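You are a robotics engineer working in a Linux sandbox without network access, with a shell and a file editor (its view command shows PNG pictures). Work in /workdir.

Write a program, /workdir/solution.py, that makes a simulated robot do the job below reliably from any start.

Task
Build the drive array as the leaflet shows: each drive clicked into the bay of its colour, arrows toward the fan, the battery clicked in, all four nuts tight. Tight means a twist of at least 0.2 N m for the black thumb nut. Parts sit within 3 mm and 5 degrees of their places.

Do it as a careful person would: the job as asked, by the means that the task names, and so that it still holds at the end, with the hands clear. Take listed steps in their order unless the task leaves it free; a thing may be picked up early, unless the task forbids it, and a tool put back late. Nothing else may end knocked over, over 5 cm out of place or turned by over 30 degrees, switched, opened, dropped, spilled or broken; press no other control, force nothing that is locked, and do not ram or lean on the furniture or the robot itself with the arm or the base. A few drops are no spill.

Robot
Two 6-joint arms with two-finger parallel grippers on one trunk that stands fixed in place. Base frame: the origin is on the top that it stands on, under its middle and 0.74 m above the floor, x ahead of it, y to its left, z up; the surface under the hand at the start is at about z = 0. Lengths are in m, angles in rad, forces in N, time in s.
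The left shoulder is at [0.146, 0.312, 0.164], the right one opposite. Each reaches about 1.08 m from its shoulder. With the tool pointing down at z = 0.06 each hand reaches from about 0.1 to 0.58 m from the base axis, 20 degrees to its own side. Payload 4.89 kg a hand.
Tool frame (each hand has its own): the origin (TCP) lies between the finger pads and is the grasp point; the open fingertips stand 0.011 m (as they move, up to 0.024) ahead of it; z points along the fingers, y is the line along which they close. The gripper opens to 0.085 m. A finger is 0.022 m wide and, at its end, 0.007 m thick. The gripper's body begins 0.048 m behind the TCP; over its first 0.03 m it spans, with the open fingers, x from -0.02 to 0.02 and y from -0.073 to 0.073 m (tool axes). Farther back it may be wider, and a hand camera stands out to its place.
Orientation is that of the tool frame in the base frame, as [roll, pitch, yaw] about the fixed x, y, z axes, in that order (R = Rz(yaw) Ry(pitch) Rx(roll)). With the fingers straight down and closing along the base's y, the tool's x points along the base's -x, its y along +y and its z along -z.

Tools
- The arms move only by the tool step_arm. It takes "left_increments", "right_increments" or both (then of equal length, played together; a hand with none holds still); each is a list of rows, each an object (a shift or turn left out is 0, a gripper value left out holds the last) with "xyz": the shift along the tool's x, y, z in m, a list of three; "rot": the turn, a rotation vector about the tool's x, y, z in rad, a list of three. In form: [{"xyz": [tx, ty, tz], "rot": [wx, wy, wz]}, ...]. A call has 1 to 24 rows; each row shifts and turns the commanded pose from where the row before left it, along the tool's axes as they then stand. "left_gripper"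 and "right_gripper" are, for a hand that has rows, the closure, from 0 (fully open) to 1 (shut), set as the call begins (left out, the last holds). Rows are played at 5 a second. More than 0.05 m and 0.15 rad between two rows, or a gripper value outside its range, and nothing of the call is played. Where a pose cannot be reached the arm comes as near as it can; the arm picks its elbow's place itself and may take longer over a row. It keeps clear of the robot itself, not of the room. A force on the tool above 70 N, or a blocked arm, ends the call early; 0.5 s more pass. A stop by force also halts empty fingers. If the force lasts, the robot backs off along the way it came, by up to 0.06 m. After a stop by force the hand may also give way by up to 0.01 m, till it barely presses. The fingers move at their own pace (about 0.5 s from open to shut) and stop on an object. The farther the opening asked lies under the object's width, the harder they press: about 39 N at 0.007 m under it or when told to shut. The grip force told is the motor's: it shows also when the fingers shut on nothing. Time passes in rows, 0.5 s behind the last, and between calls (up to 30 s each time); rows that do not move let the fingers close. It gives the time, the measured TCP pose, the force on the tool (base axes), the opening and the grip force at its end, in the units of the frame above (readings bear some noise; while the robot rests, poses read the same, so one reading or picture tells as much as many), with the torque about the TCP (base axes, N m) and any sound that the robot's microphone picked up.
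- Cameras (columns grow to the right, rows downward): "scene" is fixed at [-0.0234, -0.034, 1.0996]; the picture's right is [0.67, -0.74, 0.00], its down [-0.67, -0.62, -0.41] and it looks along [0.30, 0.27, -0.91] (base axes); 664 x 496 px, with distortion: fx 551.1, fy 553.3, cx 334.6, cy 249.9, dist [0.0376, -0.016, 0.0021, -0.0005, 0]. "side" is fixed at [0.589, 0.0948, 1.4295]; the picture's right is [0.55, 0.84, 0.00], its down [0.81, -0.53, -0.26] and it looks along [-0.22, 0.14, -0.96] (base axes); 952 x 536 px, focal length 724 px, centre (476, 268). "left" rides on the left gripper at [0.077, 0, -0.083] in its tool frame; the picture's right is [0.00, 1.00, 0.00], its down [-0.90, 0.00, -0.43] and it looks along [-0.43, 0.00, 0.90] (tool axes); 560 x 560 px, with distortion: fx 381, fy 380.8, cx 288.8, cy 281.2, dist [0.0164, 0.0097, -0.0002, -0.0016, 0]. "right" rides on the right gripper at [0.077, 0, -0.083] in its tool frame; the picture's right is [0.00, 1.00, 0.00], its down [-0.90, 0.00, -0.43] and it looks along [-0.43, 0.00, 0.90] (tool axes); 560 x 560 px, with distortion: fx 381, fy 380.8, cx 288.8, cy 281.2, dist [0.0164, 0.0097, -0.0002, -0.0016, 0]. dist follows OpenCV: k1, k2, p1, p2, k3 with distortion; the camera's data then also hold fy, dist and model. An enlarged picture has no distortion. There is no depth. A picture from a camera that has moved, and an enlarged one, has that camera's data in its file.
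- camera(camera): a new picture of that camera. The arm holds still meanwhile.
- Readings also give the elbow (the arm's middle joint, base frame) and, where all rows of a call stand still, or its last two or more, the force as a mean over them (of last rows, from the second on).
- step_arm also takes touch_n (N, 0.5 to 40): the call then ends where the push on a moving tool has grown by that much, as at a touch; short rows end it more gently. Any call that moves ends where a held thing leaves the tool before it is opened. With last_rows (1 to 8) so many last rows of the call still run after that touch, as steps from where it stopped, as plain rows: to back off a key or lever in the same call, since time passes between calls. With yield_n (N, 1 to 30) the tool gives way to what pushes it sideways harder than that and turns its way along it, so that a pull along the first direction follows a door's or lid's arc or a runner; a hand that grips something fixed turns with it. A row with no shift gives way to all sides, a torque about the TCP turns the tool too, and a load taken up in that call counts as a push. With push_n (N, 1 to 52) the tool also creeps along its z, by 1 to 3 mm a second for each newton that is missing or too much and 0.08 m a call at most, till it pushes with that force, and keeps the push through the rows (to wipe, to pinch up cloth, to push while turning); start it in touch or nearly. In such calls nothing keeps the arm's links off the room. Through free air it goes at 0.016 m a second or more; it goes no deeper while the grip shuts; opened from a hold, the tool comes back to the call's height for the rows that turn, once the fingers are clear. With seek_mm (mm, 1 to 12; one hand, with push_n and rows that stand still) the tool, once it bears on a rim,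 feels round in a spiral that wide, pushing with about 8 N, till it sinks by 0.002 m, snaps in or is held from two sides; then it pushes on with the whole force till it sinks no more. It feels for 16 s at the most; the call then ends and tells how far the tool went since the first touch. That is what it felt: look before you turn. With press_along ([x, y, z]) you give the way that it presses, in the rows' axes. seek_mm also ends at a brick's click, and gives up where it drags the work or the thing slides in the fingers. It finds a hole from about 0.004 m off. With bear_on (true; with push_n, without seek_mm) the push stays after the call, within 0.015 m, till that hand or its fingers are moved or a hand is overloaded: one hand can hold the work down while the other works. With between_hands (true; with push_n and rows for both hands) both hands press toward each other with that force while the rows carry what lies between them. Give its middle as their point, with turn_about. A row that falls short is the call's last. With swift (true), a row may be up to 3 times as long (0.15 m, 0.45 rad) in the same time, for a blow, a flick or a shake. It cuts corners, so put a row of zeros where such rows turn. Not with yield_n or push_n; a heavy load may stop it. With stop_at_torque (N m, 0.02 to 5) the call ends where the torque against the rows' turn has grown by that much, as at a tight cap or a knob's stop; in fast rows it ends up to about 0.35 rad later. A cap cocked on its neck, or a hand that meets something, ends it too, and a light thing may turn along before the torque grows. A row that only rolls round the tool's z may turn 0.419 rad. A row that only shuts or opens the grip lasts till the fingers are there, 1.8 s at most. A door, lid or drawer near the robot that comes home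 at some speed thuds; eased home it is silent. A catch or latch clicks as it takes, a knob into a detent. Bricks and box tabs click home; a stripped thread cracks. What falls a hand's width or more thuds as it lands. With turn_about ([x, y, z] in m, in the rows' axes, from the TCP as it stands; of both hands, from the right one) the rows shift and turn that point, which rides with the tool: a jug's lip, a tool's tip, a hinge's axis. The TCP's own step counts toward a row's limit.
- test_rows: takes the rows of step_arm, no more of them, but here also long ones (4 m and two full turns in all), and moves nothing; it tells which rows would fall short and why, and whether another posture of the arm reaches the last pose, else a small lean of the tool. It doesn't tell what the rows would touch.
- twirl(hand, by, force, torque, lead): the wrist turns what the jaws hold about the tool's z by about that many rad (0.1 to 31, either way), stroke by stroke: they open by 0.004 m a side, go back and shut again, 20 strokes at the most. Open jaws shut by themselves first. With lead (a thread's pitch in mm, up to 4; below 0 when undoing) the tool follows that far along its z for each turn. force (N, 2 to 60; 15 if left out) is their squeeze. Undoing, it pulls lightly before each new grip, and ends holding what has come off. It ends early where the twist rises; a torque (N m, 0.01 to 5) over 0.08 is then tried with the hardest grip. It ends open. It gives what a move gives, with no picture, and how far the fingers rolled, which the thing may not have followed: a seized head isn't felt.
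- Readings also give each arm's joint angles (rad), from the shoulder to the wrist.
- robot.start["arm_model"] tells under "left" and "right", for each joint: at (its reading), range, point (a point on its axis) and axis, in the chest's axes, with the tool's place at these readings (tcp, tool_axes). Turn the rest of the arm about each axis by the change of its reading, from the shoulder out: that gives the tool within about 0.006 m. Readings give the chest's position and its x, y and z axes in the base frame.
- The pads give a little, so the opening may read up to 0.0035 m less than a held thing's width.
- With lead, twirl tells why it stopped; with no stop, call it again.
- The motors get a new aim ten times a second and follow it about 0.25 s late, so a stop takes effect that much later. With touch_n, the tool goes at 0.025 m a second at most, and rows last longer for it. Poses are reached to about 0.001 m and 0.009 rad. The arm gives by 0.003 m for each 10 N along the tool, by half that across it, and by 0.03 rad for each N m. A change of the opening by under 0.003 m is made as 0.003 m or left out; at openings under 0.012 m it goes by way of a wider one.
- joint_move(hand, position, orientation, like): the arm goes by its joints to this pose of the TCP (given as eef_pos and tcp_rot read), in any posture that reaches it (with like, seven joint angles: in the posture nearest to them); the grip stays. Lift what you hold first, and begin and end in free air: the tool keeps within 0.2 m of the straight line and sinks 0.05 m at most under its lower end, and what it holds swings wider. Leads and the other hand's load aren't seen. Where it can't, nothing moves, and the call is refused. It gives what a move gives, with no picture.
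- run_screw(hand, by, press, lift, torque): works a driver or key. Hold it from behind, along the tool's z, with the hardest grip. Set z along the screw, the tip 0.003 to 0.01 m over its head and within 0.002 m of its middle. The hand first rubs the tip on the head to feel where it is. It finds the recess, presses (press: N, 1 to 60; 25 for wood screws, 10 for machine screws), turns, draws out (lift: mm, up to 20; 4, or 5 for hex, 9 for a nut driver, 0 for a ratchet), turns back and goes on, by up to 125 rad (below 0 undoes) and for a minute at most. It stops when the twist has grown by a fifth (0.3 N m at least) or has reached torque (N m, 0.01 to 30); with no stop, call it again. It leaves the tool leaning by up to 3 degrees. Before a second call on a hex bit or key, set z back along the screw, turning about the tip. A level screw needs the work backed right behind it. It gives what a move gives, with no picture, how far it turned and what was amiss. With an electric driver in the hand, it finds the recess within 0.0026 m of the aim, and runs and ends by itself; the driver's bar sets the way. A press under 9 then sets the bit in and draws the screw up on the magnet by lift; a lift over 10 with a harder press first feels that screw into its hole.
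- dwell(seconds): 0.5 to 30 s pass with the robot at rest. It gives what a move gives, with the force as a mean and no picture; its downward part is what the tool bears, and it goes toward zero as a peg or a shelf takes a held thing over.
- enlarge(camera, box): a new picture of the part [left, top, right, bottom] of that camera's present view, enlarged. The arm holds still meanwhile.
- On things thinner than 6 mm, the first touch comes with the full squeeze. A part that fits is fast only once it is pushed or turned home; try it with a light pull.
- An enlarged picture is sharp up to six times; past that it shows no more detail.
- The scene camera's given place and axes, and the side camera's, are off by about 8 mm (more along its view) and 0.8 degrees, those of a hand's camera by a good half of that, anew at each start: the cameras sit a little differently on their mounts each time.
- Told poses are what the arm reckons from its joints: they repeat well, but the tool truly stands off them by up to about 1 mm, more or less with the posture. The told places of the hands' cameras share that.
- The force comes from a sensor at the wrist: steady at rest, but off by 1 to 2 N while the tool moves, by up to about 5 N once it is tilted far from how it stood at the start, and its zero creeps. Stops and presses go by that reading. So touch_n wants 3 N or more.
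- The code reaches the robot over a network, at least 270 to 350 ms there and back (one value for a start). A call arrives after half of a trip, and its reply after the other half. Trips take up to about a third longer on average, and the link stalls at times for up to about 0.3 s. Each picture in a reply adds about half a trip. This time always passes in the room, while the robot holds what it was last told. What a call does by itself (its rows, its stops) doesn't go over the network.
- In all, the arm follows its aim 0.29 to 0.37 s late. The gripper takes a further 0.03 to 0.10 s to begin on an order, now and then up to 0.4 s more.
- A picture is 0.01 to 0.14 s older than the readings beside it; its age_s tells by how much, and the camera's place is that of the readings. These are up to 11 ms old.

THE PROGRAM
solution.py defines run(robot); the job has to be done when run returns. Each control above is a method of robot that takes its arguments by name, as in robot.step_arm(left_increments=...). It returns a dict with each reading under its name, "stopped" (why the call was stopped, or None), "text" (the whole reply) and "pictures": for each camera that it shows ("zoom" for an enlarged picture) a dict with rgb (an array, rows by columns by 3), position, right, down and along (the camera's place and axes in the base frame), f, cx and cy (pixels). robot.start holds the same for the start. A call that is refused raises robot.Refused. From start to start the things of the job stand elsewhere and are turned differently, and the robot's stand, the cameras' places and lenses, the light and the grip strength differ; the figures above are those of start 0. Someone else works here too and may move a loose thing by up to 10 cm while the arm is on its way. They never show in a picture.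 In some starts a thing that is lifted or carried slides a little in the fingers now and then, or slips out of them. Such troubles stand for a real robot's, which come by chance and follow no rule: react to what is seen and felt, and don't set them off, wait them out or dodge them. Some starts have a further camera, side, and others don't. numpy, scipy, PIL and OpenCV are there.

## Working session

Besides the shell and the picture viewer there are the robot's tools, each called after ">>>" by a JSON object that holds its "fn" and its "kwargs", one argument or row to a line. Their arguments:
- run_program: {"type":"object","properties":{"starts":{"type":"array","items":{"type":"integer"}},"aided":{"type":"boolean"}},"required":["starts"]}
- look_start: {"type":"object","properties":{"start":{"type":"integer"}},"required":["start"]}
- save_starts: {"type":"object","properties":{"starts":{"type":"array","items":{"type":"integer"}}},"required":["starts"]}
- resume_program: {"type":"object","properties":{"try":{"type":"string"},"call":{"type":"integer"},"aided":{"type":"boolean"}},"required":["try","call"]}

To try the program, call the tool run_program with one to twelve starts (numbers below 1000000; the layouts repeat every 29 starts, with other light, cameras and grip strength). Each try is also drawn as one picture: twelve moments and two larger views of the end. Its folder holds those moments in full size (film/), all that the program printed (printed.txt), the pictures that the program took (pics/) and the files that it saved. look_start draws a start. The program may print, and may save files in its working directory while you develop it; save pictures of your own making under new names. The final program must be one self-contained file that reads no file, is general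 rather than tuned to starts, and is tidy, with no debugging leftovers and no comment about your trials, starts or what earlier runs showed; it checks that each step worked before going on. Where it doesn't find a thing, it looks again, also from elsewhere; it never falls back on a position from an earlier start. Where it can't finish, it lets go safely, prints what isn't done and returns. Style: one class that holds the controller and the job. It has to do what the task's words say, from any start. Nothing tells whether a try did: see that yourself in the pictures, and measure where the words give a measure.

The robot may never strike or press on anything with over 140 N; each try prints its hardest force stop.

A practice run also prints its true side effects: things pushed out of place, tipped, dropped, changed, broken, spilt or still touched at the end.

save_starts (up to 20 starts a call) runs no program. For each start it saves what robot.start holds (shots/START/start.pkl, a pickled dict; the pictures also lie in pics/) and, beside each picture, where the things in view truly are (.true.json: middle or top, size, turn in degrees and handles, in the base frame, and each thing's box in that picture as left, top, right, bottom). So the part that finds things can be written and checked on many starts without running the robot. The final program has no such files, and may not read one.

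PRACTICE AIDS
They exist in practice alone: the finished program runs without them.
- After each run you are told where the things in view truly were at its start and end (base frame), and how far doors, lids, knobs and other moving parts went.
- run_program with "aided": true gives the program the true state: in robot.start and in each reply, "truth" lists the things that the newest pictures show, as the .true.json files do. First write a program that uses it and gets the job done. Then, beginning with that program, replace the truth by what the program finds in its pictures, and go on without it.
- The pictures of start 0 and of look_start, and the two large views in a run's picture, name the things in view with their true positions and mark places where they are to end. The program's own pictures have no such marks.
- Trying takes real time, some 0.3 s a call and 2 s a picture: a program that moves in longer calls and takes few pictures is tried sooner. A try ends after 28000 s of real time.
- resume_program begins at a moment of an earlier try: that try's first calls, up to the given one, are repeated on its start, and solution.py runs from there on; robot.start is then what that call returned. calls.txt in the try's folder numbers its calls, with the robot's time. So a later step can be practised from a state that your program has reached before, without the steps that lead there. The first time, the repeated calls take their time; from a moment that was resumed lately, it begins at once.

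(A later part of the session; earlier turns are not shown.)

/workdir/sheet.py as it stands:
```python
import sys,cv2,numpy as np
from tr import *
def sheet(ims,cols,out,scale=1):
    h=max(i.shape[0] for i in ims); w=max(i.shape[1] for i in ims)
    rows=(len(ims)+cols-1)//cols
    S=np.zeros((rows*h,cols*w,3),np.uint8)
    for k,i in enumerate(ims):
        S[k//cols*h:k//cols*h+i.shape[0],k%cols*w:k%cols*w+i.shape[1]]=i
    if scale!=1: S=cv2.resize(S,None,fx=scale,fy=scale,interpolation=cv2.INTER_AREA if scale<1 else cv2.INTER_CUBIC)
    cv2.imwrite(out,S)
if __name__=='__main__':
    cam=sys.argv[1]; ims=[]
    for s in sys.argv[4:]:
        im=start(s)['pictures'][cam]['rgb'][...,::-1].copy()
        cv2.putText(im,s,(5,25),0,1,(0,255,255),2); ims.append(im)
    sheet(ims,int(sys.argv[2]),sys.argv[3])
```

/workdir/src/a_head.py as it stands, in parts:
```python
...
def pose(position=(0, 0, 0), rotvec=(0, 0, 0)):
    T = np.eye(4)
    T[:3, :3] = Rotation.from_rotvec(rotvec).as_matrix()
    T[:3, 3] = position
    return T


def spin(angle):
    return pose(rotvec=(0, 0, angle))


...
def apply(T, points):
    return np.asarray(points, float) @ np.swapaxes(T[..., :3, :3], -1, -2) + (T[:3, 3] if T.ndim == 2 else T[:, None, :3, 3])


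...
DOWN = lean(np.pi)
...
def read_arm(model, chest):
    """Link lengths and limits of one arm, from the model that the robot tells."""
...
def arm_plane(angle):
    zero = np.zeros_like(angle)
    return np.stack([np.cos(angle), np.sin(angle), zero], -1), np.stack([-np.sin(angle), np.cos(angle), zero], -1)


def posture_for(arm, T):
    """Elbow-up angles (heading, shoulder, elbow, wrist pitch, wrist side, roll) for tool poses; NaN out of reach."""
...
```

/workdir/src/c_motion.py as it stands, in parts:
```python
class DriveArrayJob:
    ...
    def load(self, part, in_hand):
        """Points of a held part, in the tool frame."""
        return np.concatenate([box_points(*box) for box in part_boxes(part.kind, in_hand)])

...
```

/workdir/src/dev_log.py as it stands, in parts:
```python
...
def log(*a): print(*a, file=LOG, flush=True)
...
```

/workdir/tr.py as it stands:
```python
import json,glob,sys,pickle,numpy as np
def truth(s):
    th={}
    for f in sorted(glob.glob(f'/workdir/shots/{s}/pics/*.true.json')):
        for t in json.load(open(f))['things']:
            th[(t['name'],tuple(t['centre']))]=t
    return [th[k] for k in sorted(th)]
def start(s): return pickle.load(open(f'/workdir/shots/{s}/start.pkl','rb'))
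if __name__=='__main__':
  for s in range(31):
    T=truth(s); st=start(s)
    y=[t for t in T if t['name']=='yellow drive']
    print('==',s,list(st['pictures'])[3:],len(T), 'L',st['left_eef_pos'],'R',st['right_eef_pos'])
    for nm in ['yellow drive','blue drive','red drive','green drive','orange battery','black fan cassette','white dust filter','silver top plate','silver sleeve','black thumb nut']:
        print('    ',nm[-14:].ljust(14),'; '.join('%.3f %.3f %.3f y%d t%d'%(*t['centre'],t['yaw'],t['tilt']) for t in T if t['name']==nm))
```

```bash
cd /workdir; cat > t3.py <<'E'
import re,pickle
for f in ('a_head','b_vision','c_motion'): exec(open(f'src/{f}.py').read())
from tr import *
np.set_printoptions(precision=3,suppress=True,linewidth=150)
arm=read_arm(start(0)['arm_model']['left'],np.array(start(0)['chest position']))
def rows(run):
    for l in open(run+'/log.txt'):
        m=re.match(r'(\d+) step L \d+s \[(.*?)\] \[(.*?)\]',l)
        if m:
            e=np.radians(np.array(m[3].split(),float))+[np.pi,0,0]
            yield int(m[1]),pose(np.array(m[2].split(),float)/1000,Rotation.from_euler('xyz',e).as_rotvec()),'leant' in l
def loc(q,P):
    o,a=arm_plane(np.array(q[0])); d=P-arm.base; r,z=d@o,d[2]
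    return np.array([r,-d@a,z]),np.array([r*np.cos(q[1])-z*np.sin(q[1]),r*np.sin(q[1])+z*np.cos(q[1])])
for s in (0,5,10,21):
    run=f'runs/008_start{s}'; I=pickle.load(open(run+'/index.pkl','rb'))
    def post(n):
        for i in I:
            if i['n']>n:
                b=[t for t in i['truth'] if t['name']=='orange battery']; y=[t for t in i['truth'] if t['name']=='yellow drive']
                if b and y and b[0]['centre'][1]<.4 and y[0]['centre'][1]<.3:
                    a=np.radians((b[0]['yaw']+y[0]['yaw'])/2%90); a=(a+np.pi/4)%(np.pi/2)-np.pi/4
                    return apply(pose(b[0]['centre'])@spin(a),(-.05,.012,.09)),np.degrees(a)
    for n,T,c in rows(run):
        if c or (100<n<145 and posture_for(arm,T)[0]>0.66 and s==0):
            q=posture_for(arm,T); P,a=post(n); print(s,n,c,np.degrees(q[:2]),P,round(a,1),*loc(q,P),'orig',loc(q,np.array([.2275,.362,.145]))[0])
for s in (14,17,22):
    c={14:.19,17:.14,22:.19}[s]; P=np.array([.2275,c+.122,.145]); 
    R=sorted([(posture_for(arm,T)[0],posture_for(arm,T)[1],n) for n,T,_ in rows(f'runs/008_start{s}') if n>6])[-3:]
    for th,q1,n in R: print(s,n,np.degrees([th,q1]),*loc([th,q1],P))
E
python t3.py
```

```text
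0 106 False [ 41.002 -40.476] [0.229 0.362 0.145] 0.0 [ 0.089  0.155 -0.019] [ 0.056 -0.073] orig [ 0.088  0.154 -0.019]
0 108 True [ 44.869 -43.144] [0.231 0.37  0.145] -4.0 [ 0.086  0.156 -0.019] [ 0.05  -0.073] orig [ 0.078  0.159 -0.019]
0 109 True [ 44.908 -44.116] [0.231 0.37  0.145] -4.0 [ 0.086  0.156 -0.019] [ 0.048 -0.074] orig [ 0.078  0.159 -0.019]
0 110 True [ 45.168 -43.419] [0.231 0.37  0.145] -4.0 [ 0.085  0.156 -0.019] [ 0.049 -0.072] orig [ 0.077  0.16  -0.019]
0 111 True [ 44.63  -44.059] [0.231 0.37  0.145] -4.0 [ 0.087  0.156 -0.019] [ 0.049 -0.074] orig [ 0.078  0.159 -0.019]
0 112 False [ 44.609 -41.473] [0.231 0.37  0.145] -4.0 [ 0.087  0.155 -0.019] [ 0.052 -0.072] orig [ 0.078  0.159 -0.019]
0 113 False [ 44.699 -41.48 ] [0.231 0.37  0.145] -4.0 [ 0.087  0.156 -0.019] [ 0.052 -0.072] orig [ 0.078  0.159 -0.019]
0 115 False [ 44.63  -43.578] [0.231 0.37  0.145] -4.0 [ 0.087  0.156 -0.019] [ 0.05  -0.074] orig [ 0.078  0.159 -0.019]
0 135 False [42.022 -2.537] [0.231 0.37  0.145] -4.0 [ 0.094  0.151 -0.019] [ 0.093 -0.023] orig [ 0.085  0.155 -0.019]
0 137 False [ 39.601 -27.372] [0.231 0.37  0.145] -4.0 [ 0.1    0.147 -0.019] [ 0.08  -0.063] orig [ 0.092  0.152 -0.019]
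0 139 True [ 46.927 -34.547] [0.233 0.374 0.145] -6.0 [ 0.084  0.157 -0.019] [ 0.059 -0.063] orig [ 0.072  0.162 -0.019]
0 140 False [ 45.976 -32.979] [0.233 0.374 0.145] -6.0 [ 0.087  0.156 -0.019] [ 0.062 -0.063] orig [ 0.075  0.161 -0.019]
0 141 False [ 45.481 -33.146] [0.233 0.374 0.145] -6.0 [ 0.088  0.155 -0.019] [ 0.063 -0.064] orig [ 0.076  0.16  -0.019]
0 142 False [ 45.431 -29.879] [0.233 0.374 0.145] -6.0 [ 0.088  0.155 -0.019] [ 0.067 -0.061] orig [ 0.076  0.16  -0.019]
0 143 False [ 45.431 -29.899] [0.233 0.374 0.145] -6.0 [ 0.088  0.155 -0.019] [ 0.067 -0.061] orig [ 0.076  0.16  -0.019]
5 110 True [ 44.711 -43.114] [0.23  0.369 0.145] -4.0 [ 0.085  0.156 -0.019] [ 0.049 -0.072] orig [ 0.078  0.159 -0.019]
5 137 True [ 46.795 -33.502] [0.232 0.375 0.145] -6.5 [ 0.084  0.156 -0.019] [ 0.06  -0.062] orig [ 0.072  0.162 -0.019]
10 108 True [ 43.109 -42.916] [0.229 0.362 0.145] 0.5 [ 0.083  0.158 -0.019] [ 0.048 -0.071] orig [ 0.083  0.157 -0.019]
10 110 True [ 45.754 -44.829] [0.231 0.374 0.145] -5.5 [ 0.086  0.155 -0.019] [ 0.048 -0.074] orig [ 0.075  0.161 -0.019]
21 106 True [ 44.938 -43.523] [0.23  0.369 0.145] -4.0 [ 0.084  0.156 -0.019] [ 0.048 -0.072] orig [ 0.077  0.16  -0.019]
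21 107 True [ 44.556 -43.417] [0.23  0.369 0.145] -4.0 [ 0.086  0.155 -0.019] [ 0.049 -0.073] orig [ 0.079  0.159 -0.019]
21 108 True [ 44.808 -43.613] [0.23  0.369 0.145] -4.0 [ 0.085  0.156 -0.019] [ 0.048 -0.072] orig [ 0.078  0.159 -0.019]
21 134 True [ 45.973 -33.481] [0.231 0.371 0.145] -5.0 [ 0.084  0.157 -0.019] [ 0.059 -0.062] orig [ 0.075  0.161 -0.019]
14 169 [ 35.927 -21.212] [ 0.072  0.186 -0.019] [ 0.06  -0.044]
14 168 [ 36.241 -21.313] [ 0.071  0.186 -0.019] [ 0.059 -0.044]
14 166 [ 36.84  -26.488] [ 0.069  0.187 -0.019] [ 0.053 -0.048]
17 165 [ 40.378 -42.234] [ 0.025  0.229 -0.019] [ 0.006 -0.031]
17 168 [ 40.909 -44.287] [ 0.023  0.229 -0.019] [ 0.003 -0.03 ]
17 166 [ 40.996 -42.381] [ 0.023  0.229 -0.019] [ 0.004 -0.029]
22 141 [ 36.486 -32.239] [ 0.07   0.187 -0.019] [ 0.049 -0.054]
22 140 [ 36.492 -32.201] [ 0.07   0.187 -0.019] [ 0.049 -0.054]
22 143 [ 36.57  -34.593] [ 0.07   0.187 -0.019] [ 0.047 -0.055]
```

```bash
cd /workdir; python - <<'E'
import cv2,pickle
from sheet import sheet
from tr import *
import glob
I=pickle.load(open('runs/008_start10/index.pkl','rb'))
print([(i['n'],i['tag']) for i in I[:20]])
ims=[cv2.imread(glob.glob('runs/008_start10/pics/%03d_*.png'%i['n'])[0]) for i in I if i['tag'] in('survey','first')]
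sheet(ims,4,'v/a.png',0.85)
E
```

```text
[(7, 'first'), (9, 'cal'), (11, 'cal'), (13, 'cal'), (15, 'cal'), (17, 'cal'), (19, 'cal'), (21, 'survey'), (23, 'survey'), (25, 'survey'), (27, 'survey'), (29, 'survey'), (31, 'survey'), (33, 'survey'), (35, 'survey'), (37, 'survey'), (39, 'survey'), (42, 'cal'), (44, 'cal'), (46, 'cal')]Traceback (most recent call last):
  File "<stdin>", line 7, in <module>
IndexError: list index out of range
```

```bash
cd /workdir; ls runs/008_start10/pics | head -30 | tr '\n' ' '; sed -n 5,12p runs/008_start10/calls.txt; cat > t4.py <<'E'
import re,numpy as np
from collections import defaultdict
R=defaultdict(list)
for s in (2,4,9,13,14,15,17,22):
    for blk in open(f'runs/008_start{s}/log.txt').read().split('=====')[1:]:
        k=blk.split()[0]; m=re.search(r'OFF \[(.*?)\] home \[(.*?)\]',blk)
        if not m or 'LOST' in blk: continue
        off,home=(np.array(x.split(),float) for x in m.groups())
        L=blk.split('\n'); i=[n for n,l in enumerate(L) if 'pic over' in l][0]
        p=np.array(re.search(r'\[(.*?)\]',L[i-1])[1].split(),float)
        t=[l for l in L[i:] if 'touch_n=4' in l][0]; z=float(re.search(r'\[(.*?)\]',t)[1].split()[2])
        sk=re.search(r'SEEK \[(.*?)\]',blk); dn=re.search(r'(PUSH|DOWN)(.*)',blk)
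        R['drive' if k in('red','yellow','green','blue') else k].append('(%.1f,%.1f)%s%s'%(*(p-home+off)[:2],' T%.0f'%(z-home[2]) if 'TOUCH' in t else '',' S%s'%sk[1].split()[2] if sk else '')+' >'+dn[2].split()[-1][:-1]+('s' if 'snap' in dn[2] else ''))
for k in R: print(k,' | '.join(R[k]))
E
python t4.py
```

```text
000_left.json 000_left.png 000_right.json 000_right.png 000_scene.json 000_scene.png 000_side.json 000_side.png 009_right.json 009_right.png 011_zoom.json 011_zoom.png 014_zoom.json 014_zoom.png 016_zoom.json 016_zoom.png 019_zoom.json 019_zoom.png 021_zoom.json 021_zoom.png 024_zoom.json 024_zoom.png 026_right.json 026_right.png 029_right.json 029_right.png 031_right.json 031_right.png 034_right.json 034_right.png 5 9.9 s step_arm
6 13.2 s step_arm
7 13.5 s camera
8 17.4 s step_arm
9 17.7 s enlarge
10 20.8 s step_arm
11 21.1 s enlarge
12 24.0 s step_arm
battery (0.0,-0.5) >-0.4s | (0.3,-0.6) >-0.1s | (-3.2,0.8) T26 S8.0 >-0.2s | (3.1,-0.0) T26 S8.4 >0.1s | (1.6,-0.7) T24 S8.0 >-0.3s | (-1.2,-1.5) T26 S7.8 >-2.3s | (0.4,0.6) >-0.3s
drive (0.4,1.9) T25 S0.2 >-1.5s | (0.2,-2.2) T26 S1.4 >0.3s | (3.1,0.2) T26 S20.7 >12.4 | (-0.8,-1.1) T26 S1.4 >0.1s | (0.0,0.8) >0.2s | (-1.5,-0.7) T26 S1.8 >0.3s | (-0.2,-0.4) >-0.0s | (-1.6,-0.3) T29 S5.1 >4.1s | (0.3,2.7) T26 S1.7 >0.5s | (-2.5,0.2) T26 S1.1 >-0.2s | (0.7,-1.4) T26 S1.3 >-0.0s | (0.7,0.0) >-0.1s | (0.7,0.3) >0.3s | (-1.0,0.2) T25 S1.1 >0.5 | (0.0,-0.1) >3.7s | (1.2,1.1) >0.3s | (-1.1,0.3) T30 S6.6 >5.3s | (0.0,-0.1) >0.1s | (0.7,-1.9) T26 S0.0 >-0.1s | (1.6,1.2) T25 S1.3 >0.1s | (-0.2,-0.1) >0.2s | (0.1,0.5) >-0.1s | (0.7,-1.1) T25 S0.3 >-1.7s | (0.3,-0.2) >-0.4s | (-0.5,-2.6) T26 S1.0 >-0.5s | (0.0,-0.5) >-0.6s | (0.1,0.2) >-0.1s | (-2.1,0.6) T25 S1.2 >-0.2s | (0.1,-0.1) >0.3s | (0.1,0.1) >-0.0s | (-0.3,0.3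) >0.1s
fan (-1.7,-0.1) T26 S-0.0 >-0.0 | (-1.0,-1.4) T26 S0.1 >0.1 | (1.6,0.2) T24 S-0.5 >-0.5 | (-1.6,-0.1) T26 S-0.0 >-0.0 | (1.2,-2.7) T26 S0.0 >0.0 | (-1.1,-0.2) T25 S-0.6 >-0.8 | (0.1,0.2) >-0.3
filter (-0.3,0.4) >-0.1 | (-0.7,0.0) >-0.1 | (0.0,-0.5) >-0.1 | (-0.4,-0.5) >0.1 | (-1.2,1.9) T25 S0.8 >0.6 | (-0.3,1.7) >0.0 | (-0.2,0.6) >-0.1 | (0.0,0.0) >-0.4
sleeve (2.0,1.0) >89.6 | (0.7,0.4) >-0.2 | (-1.5,1.5) T101 S89.0 >-0.9 | (-0.0,0.2) >89.7 | (1.0,0.0) >90.0 | (0.8,-0.1) >0.2 | (2.8,0.4) T101 S20.2 >-0.5 | (0.6,-0.1) >-0.1 | (0.4,0.1) >-0.1 | (0.4,-0.1) >0.0 | (-0.8,0.1) >89.7 | (1.1,-0.2) >-0.0 | (1.6,1.7) >89.5 | (1.2,-0.4) >90.0 | (1.2,0.2) T97 >96.6 | (-0.6,2.7) T101 S90.0 >90.0 | (0.4,-0.1) >89.8 | (-0.6,-0.5) >90.0 | (1.0,3.1) T101 S20.2 >-0.0 | (-1.5,1.2) T101 S19.9 >0.2 | (0.3,0.1) >90.1 | (-0.3,-0.4) >89.9 | (0.4,-0.7) >90.0 | (0.1,0.1) >0.2 | (0.5,0.4) >89.9 | (2.4,-1.8) T101 S88.7 >88.3 | (-0.3,0.0) >90.0 | (2.3,-2.0) T101 S19.8 >-1.0 | (-2.0,0.5) T100 S19.6 >-0.7 | (-0.9,0.3) >89.5 | (-0.1,-0.4) >89.6 | (0.2,-0.6) >89.7
plate (-1.5,-2.2) T15 S10.0 >10.0 | (-0.1,-0.3) >0.1 | (0.5,2.2) T15 S-0.3 >-0.4 | (-0.1,0.4) >0.2 | (0.5,0.5) >3.5 | (0.4,-0.2) >0.0 | (0.6,0.4) >-0.0 | (0.3,-0.9) >3.6
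nut (-0.2,-0.4) T10 S5.1 >5.1 | (-0.4,1.1) T11 S6.4 >6.4 | (-0.1,-0.4) T7 >7.3 | (1.3,-2.0) T11 S6.1 >6.1 | (-0.6,0.5) T7 >6.9 | (-0.8,-0.6) T12 S6.4 >6.4 | (0.1,0.3) >5.1 | (0.5,-0.2) >5.0 | (0.1,-0.5) T7 >7.0 | (0.1,-0.0) T6 >6.1 | (-0.5,-1.8) T12 S6.5 >6.5 | (-2.8,-2.4) T12 S6.6 >6.6 | (-0.1,-0.5) T10 S5.1 >5.1 | (0.0,0.8) T12 S5.8 >5.8
```

```bash
cd /workdir; awk '/===== sleeve/{c++} c==1' runs/008_start9/log.txt | cut -c1-170 | tail -12; awk '/===== sleeve/{c++} c==4' runs/008_start17/log.txt | cut -c1-170 | sed -n 18,27p;  awk '/===== nut/{c++} c==1' runs/008_start17/log.txt | cut -c1-250 | tail -11; cat > ds.py <<'E'
import pickle,glob,json,cv2,numpy as np
def load(run,tag=None):
    I=pickle.load(open(f'/workdir/runs/{run}/index.pkl','rb')); F=[f for f in sorted(glob.glob(f'/workdir/runs/{run}/pics/*.png'),key=lambda f:int(f.split('/')[-1].split('_')[0])) if '/000_' not in f]
    out=[]
    for i,f in zip(I,F):
        if tag is None or i['tag'].startswith(tag):
            p=json.load(open(f[:-3]+'json')); p['rgb']=cv2.imread(f)[...,::-1].copy(); i['pic']=p; i['file']=f; out.append(i)
    return out
E
python - <<'E'
from ds import *
from sheet import sheet
sheet([i['pic']['rgb'][...,::-1] for i in load('008_start10',('first','survey'))],4,'v/a.png',0.85)
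E
```

```text
239 pic over sleeve
INHAND over sleeve [1.0 -0.1 0.1] -45.0 0
240 pic foot sleeve
241 step R 410s [178.2 212.0 228.7] [0.1 0.0 -90.0] F [0.1 -0.1 -0.2] M [10 10 10] g16.0 touch_n=4 
242 step R 416s [178.2 211.9 134.9] [0.1 0.0 -90.0] F [-0.5 0.6 0.2] M [-80 -50 20] g16.0 touch_n=6 
243 step R 417s [178.3 212.0 133.8] [0.1 0.0 -90.0] F [-0.3 0.7 1.1] M [-80 -40 20] g16.0 touch_n=6 stopped in row 2 (right hand): TOUCH
DOWN [0.8 0.1 -0.1]
244 pic in sleeve
INHAND in sleeve [0.6 -0.1 0.1] -45.0 0
245 step R 420s [178.3 212.0 133.8] [0.1 0.0 -90.0] F [0.0 0.5 0.6] M [-90 -20 20] g24.2 c=0.72 
246 step R 421s [178.3 212.1 178.8] [0.1 0.0 -90.0] F [-0.2 -0.2 0.3] M [-40 -40 -10] g24.2  
247 pic done sleeve
316 step L 568s [330.1 15.7 239.5] [-0.1 0.1 135.0] F [-0.5 -0.3 0.3] M [50 -30 10] g16.0  
317 pic over sleeve
INHAND over sleeve [0.0 0.0 0.2] -90.0 0
318 pic foot sleeve
319 step L 571s [330.8 15.8 234.5] [-0.1 0.1 135.0] F [0.2 -1.2 0.9] M [120 0 20] g16.0 touch_n=4 stopped in row 6 (left hand): TOUCH
320 step L 572s [330.7 15.9 234.5] [-0.1 0.1 135.0] F [0.2 -1.1 0.7] M [100 30 20] g16.0  
321 step L 574s [330.8 15.8 234.5] [-0.1 0.1 135.0] F [-0.1 -0.9 3.1] M [130 90 30] g16.0  
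322 step L 588s [327.8 17.4 153.5] [-0.5 1.9 135.0] F [-0.4 0.2 3.9] M [210 -150 30] g16.0 push_n=9 seek_mm=4 press_along=[ 0. -0.  1.] the left tool went since the first
SEEK [0.0 -0.3 19.8]
323 pic sought sleeve
366 pic foot nut
367 step L 663s [227.5 261.7 166.3] [-0.2 0.1 179.8] F [-2.8 -2.6 0.1] M [200 10 40] g26.8 touch_n=4 stopped in row 8 (left hand): TOUCH
368 step L 664s [227.5 261.7 166.3] [-0.2 0.2 179.8] F [-0.6 -1.8 1.0] M [200 -20 40] g26.8 touch_n=6 stopped in row 3 (left hand): TOUCH
DOWN [0.3 -0.6 6.1]
369 pic in nut
INHAND in nut [-0.6 0.2 0.9] -1.0 0
370 twir L 684s [227.3 261.9 165.5] [-0.4 -0.2 74.0] F [-0.2 -0.6 0.6] M [30 -30 -10] g40.8 by=5 lead=1.0 torque=0.3 fingers rolled: 4.992 | strokes: 3
371 step L 686s [227.3 261.9 165.6] [-0.4 -0.2 74.0] F [-0.3 -0.4 0.8] M [60 -30 -10] g40.8 c=0.53 
372 step L 687s [227.7 262.0 210.6] [-0.4 -0.2 74.0] F [-1.3 -0.5 1.0] M [50 10 -10] g40.8  
373 pic done nut
MOVED nut [-0.5 0.0 6.0] 73.0 0
```

View /workdir/v/a.png

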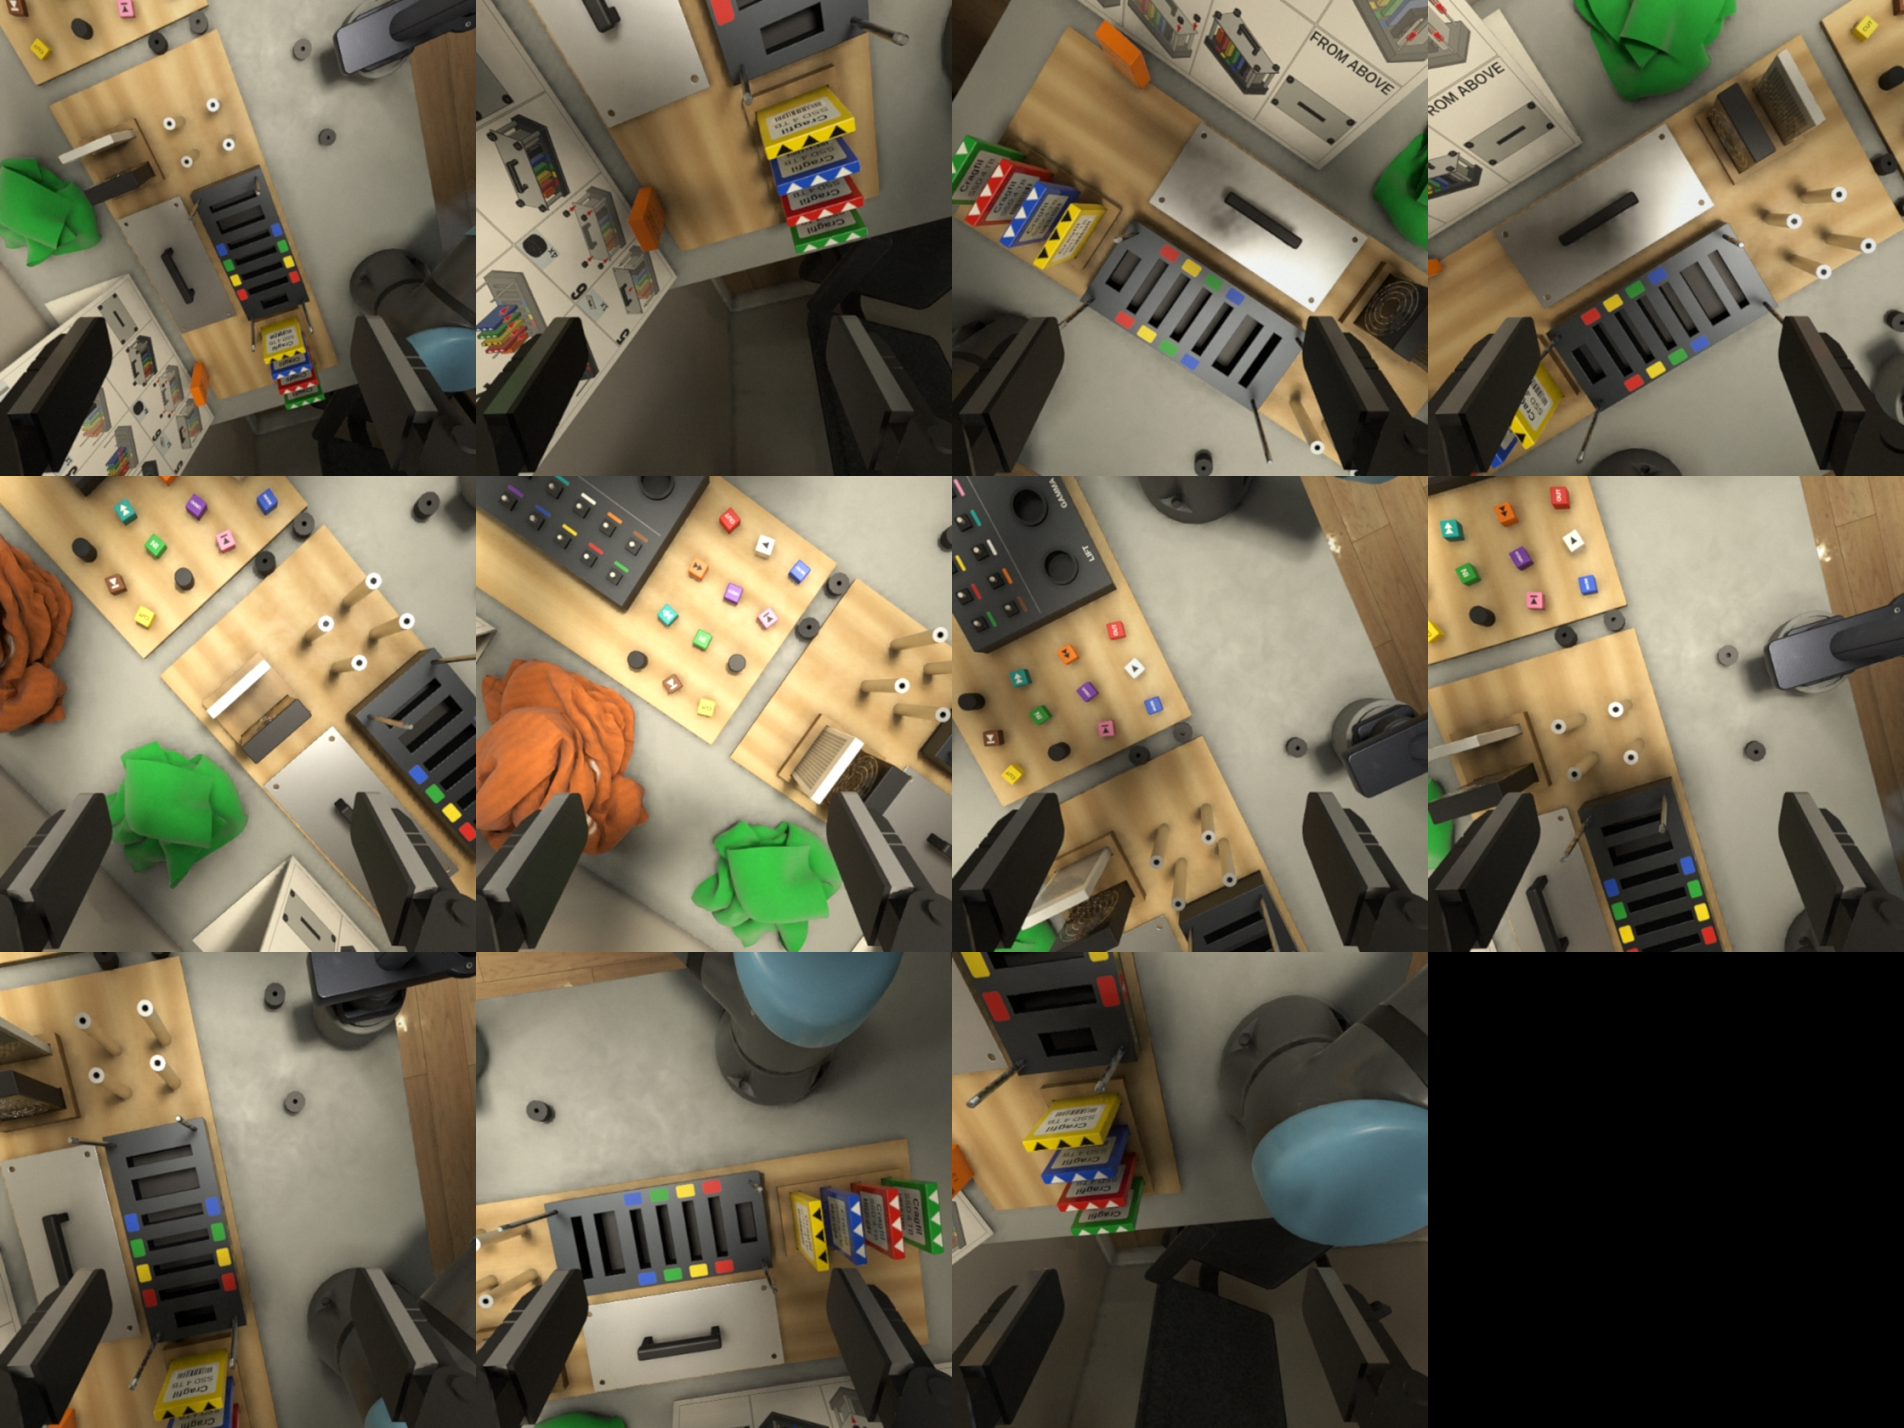

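```bash
cd /workdir; grep -h -B4 -A3 -E "^DOWN \[.* (89|90)\.[0-9]\]" runs/008_start{9,17}/log.txt | cut -c1-170 | grep -v pic | head -24
```

```text
INHAND over sleeve [0.3 0.1 0.4] -90.0 0
287 step R 486s [176.4 -31.9 227.9] [0.1 -0.1 -135.1] F [0.4 0.2 0.0] M [-30 -10 10] g16.0 touch_n=4 
288 step R 487s [176.9 -31.6 222.6] [0.1 -0.1 -135.1] F [-0.1 0.7 0.4] M [-70 -60 10] g16.0 touch_n=6 stopped in row 3 (right hand): TOUCH
DOWN [-0.4 0.6 89.7]
INHAND in sleeve [-0.1 -0.4 0.3] -90.0 0
290 step R 489s [176.9 -31.6 222.6] [0.1 -0.1 -135.1] F [0.0 0.3 -0.1] M [-50 -10 10] g24.2 c=0.72 
--
INHAND over sleeve [-0.1 0.5 0.0] -45.0 0
248 step L 453s [228.0 262.4 228.9] [-0.1 -0.1 135.0] F [-0.9 -1.1 0.4] M [80 -80 -20] g16.0 touch_n=4 
249 step L 454s [228.6 262.1 222.8] [-0.2 0.0 135.0] F [-0.2 -0.8 1.0] M [30 -110 0] g16.0 touch_n=6 stopped in row 4 (left hand): TOUCH
DOWN [0.9 0.3 89.9]
INHAND in sleeve [-0.6 -0.4 0.1] -45.0 0
251 step L 457s [228.6 262.1 222.8] [-0.1 0.0 135.0] F [-0.5 -0.4 0.7] M [10 -70 -10] g24.0 c=0.72 heard: thud
--
INHAND over sleeve [-0.3 0.1 -0.2] -90.0 0
297 step L 537s [227.2 17.2 228.0] [-0.1 0.1 90.1] F [-0.0 -0.1 -0.2] M [-10 10 30] g16.0 touch_n=4 
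298 step L 539s [227.3 16.9 222.8] [-0.1 0.1 90.1] F [0.3 -0.3 0.7] M [-40 40 30] g16.0 touch_n=6 stopped in row 4 (left hand): TOUCH
DOWN [0.5 -0.9 90.0]
INHAND in sleeve [-0.4 0.8 0.0] -90.0 1
300 step L 541s [227.3 16.9 222.8] [-0.1 0.1 90.1] F [0.2 0.1 0.4] M [0 20 40] g24.0 c=0.72 
```

```bash
cd /workdir; python - <<'E'
from ds import *
from sheet import sheet
ims=[]
for s,kinds in ((9,('battery','yellow','red','fan','filter','sleeve','plate','nut')),(14,('battery','green','fan','filter','sleeve','plate','nut'))):
    L=load(f'008_start{s}','look')
    for k in kinds: ims+=[i['pic']['rgb'][...,::-1] for i in L if i['tag'].endswith(k)][:2]
sheet(ims,6,'v/a.png',0.58)
ims=[]
for s in (0,2,5,9,13,14,15,17,22): ims+=[i['pic']['rgb'][...,::-1] for i in load(f'008_start{s}','odd nut') if 1]
print(len(ims))
sheet(ims[::2][:48],8,'v/b.png',0.43)
E
```

```text
66
```

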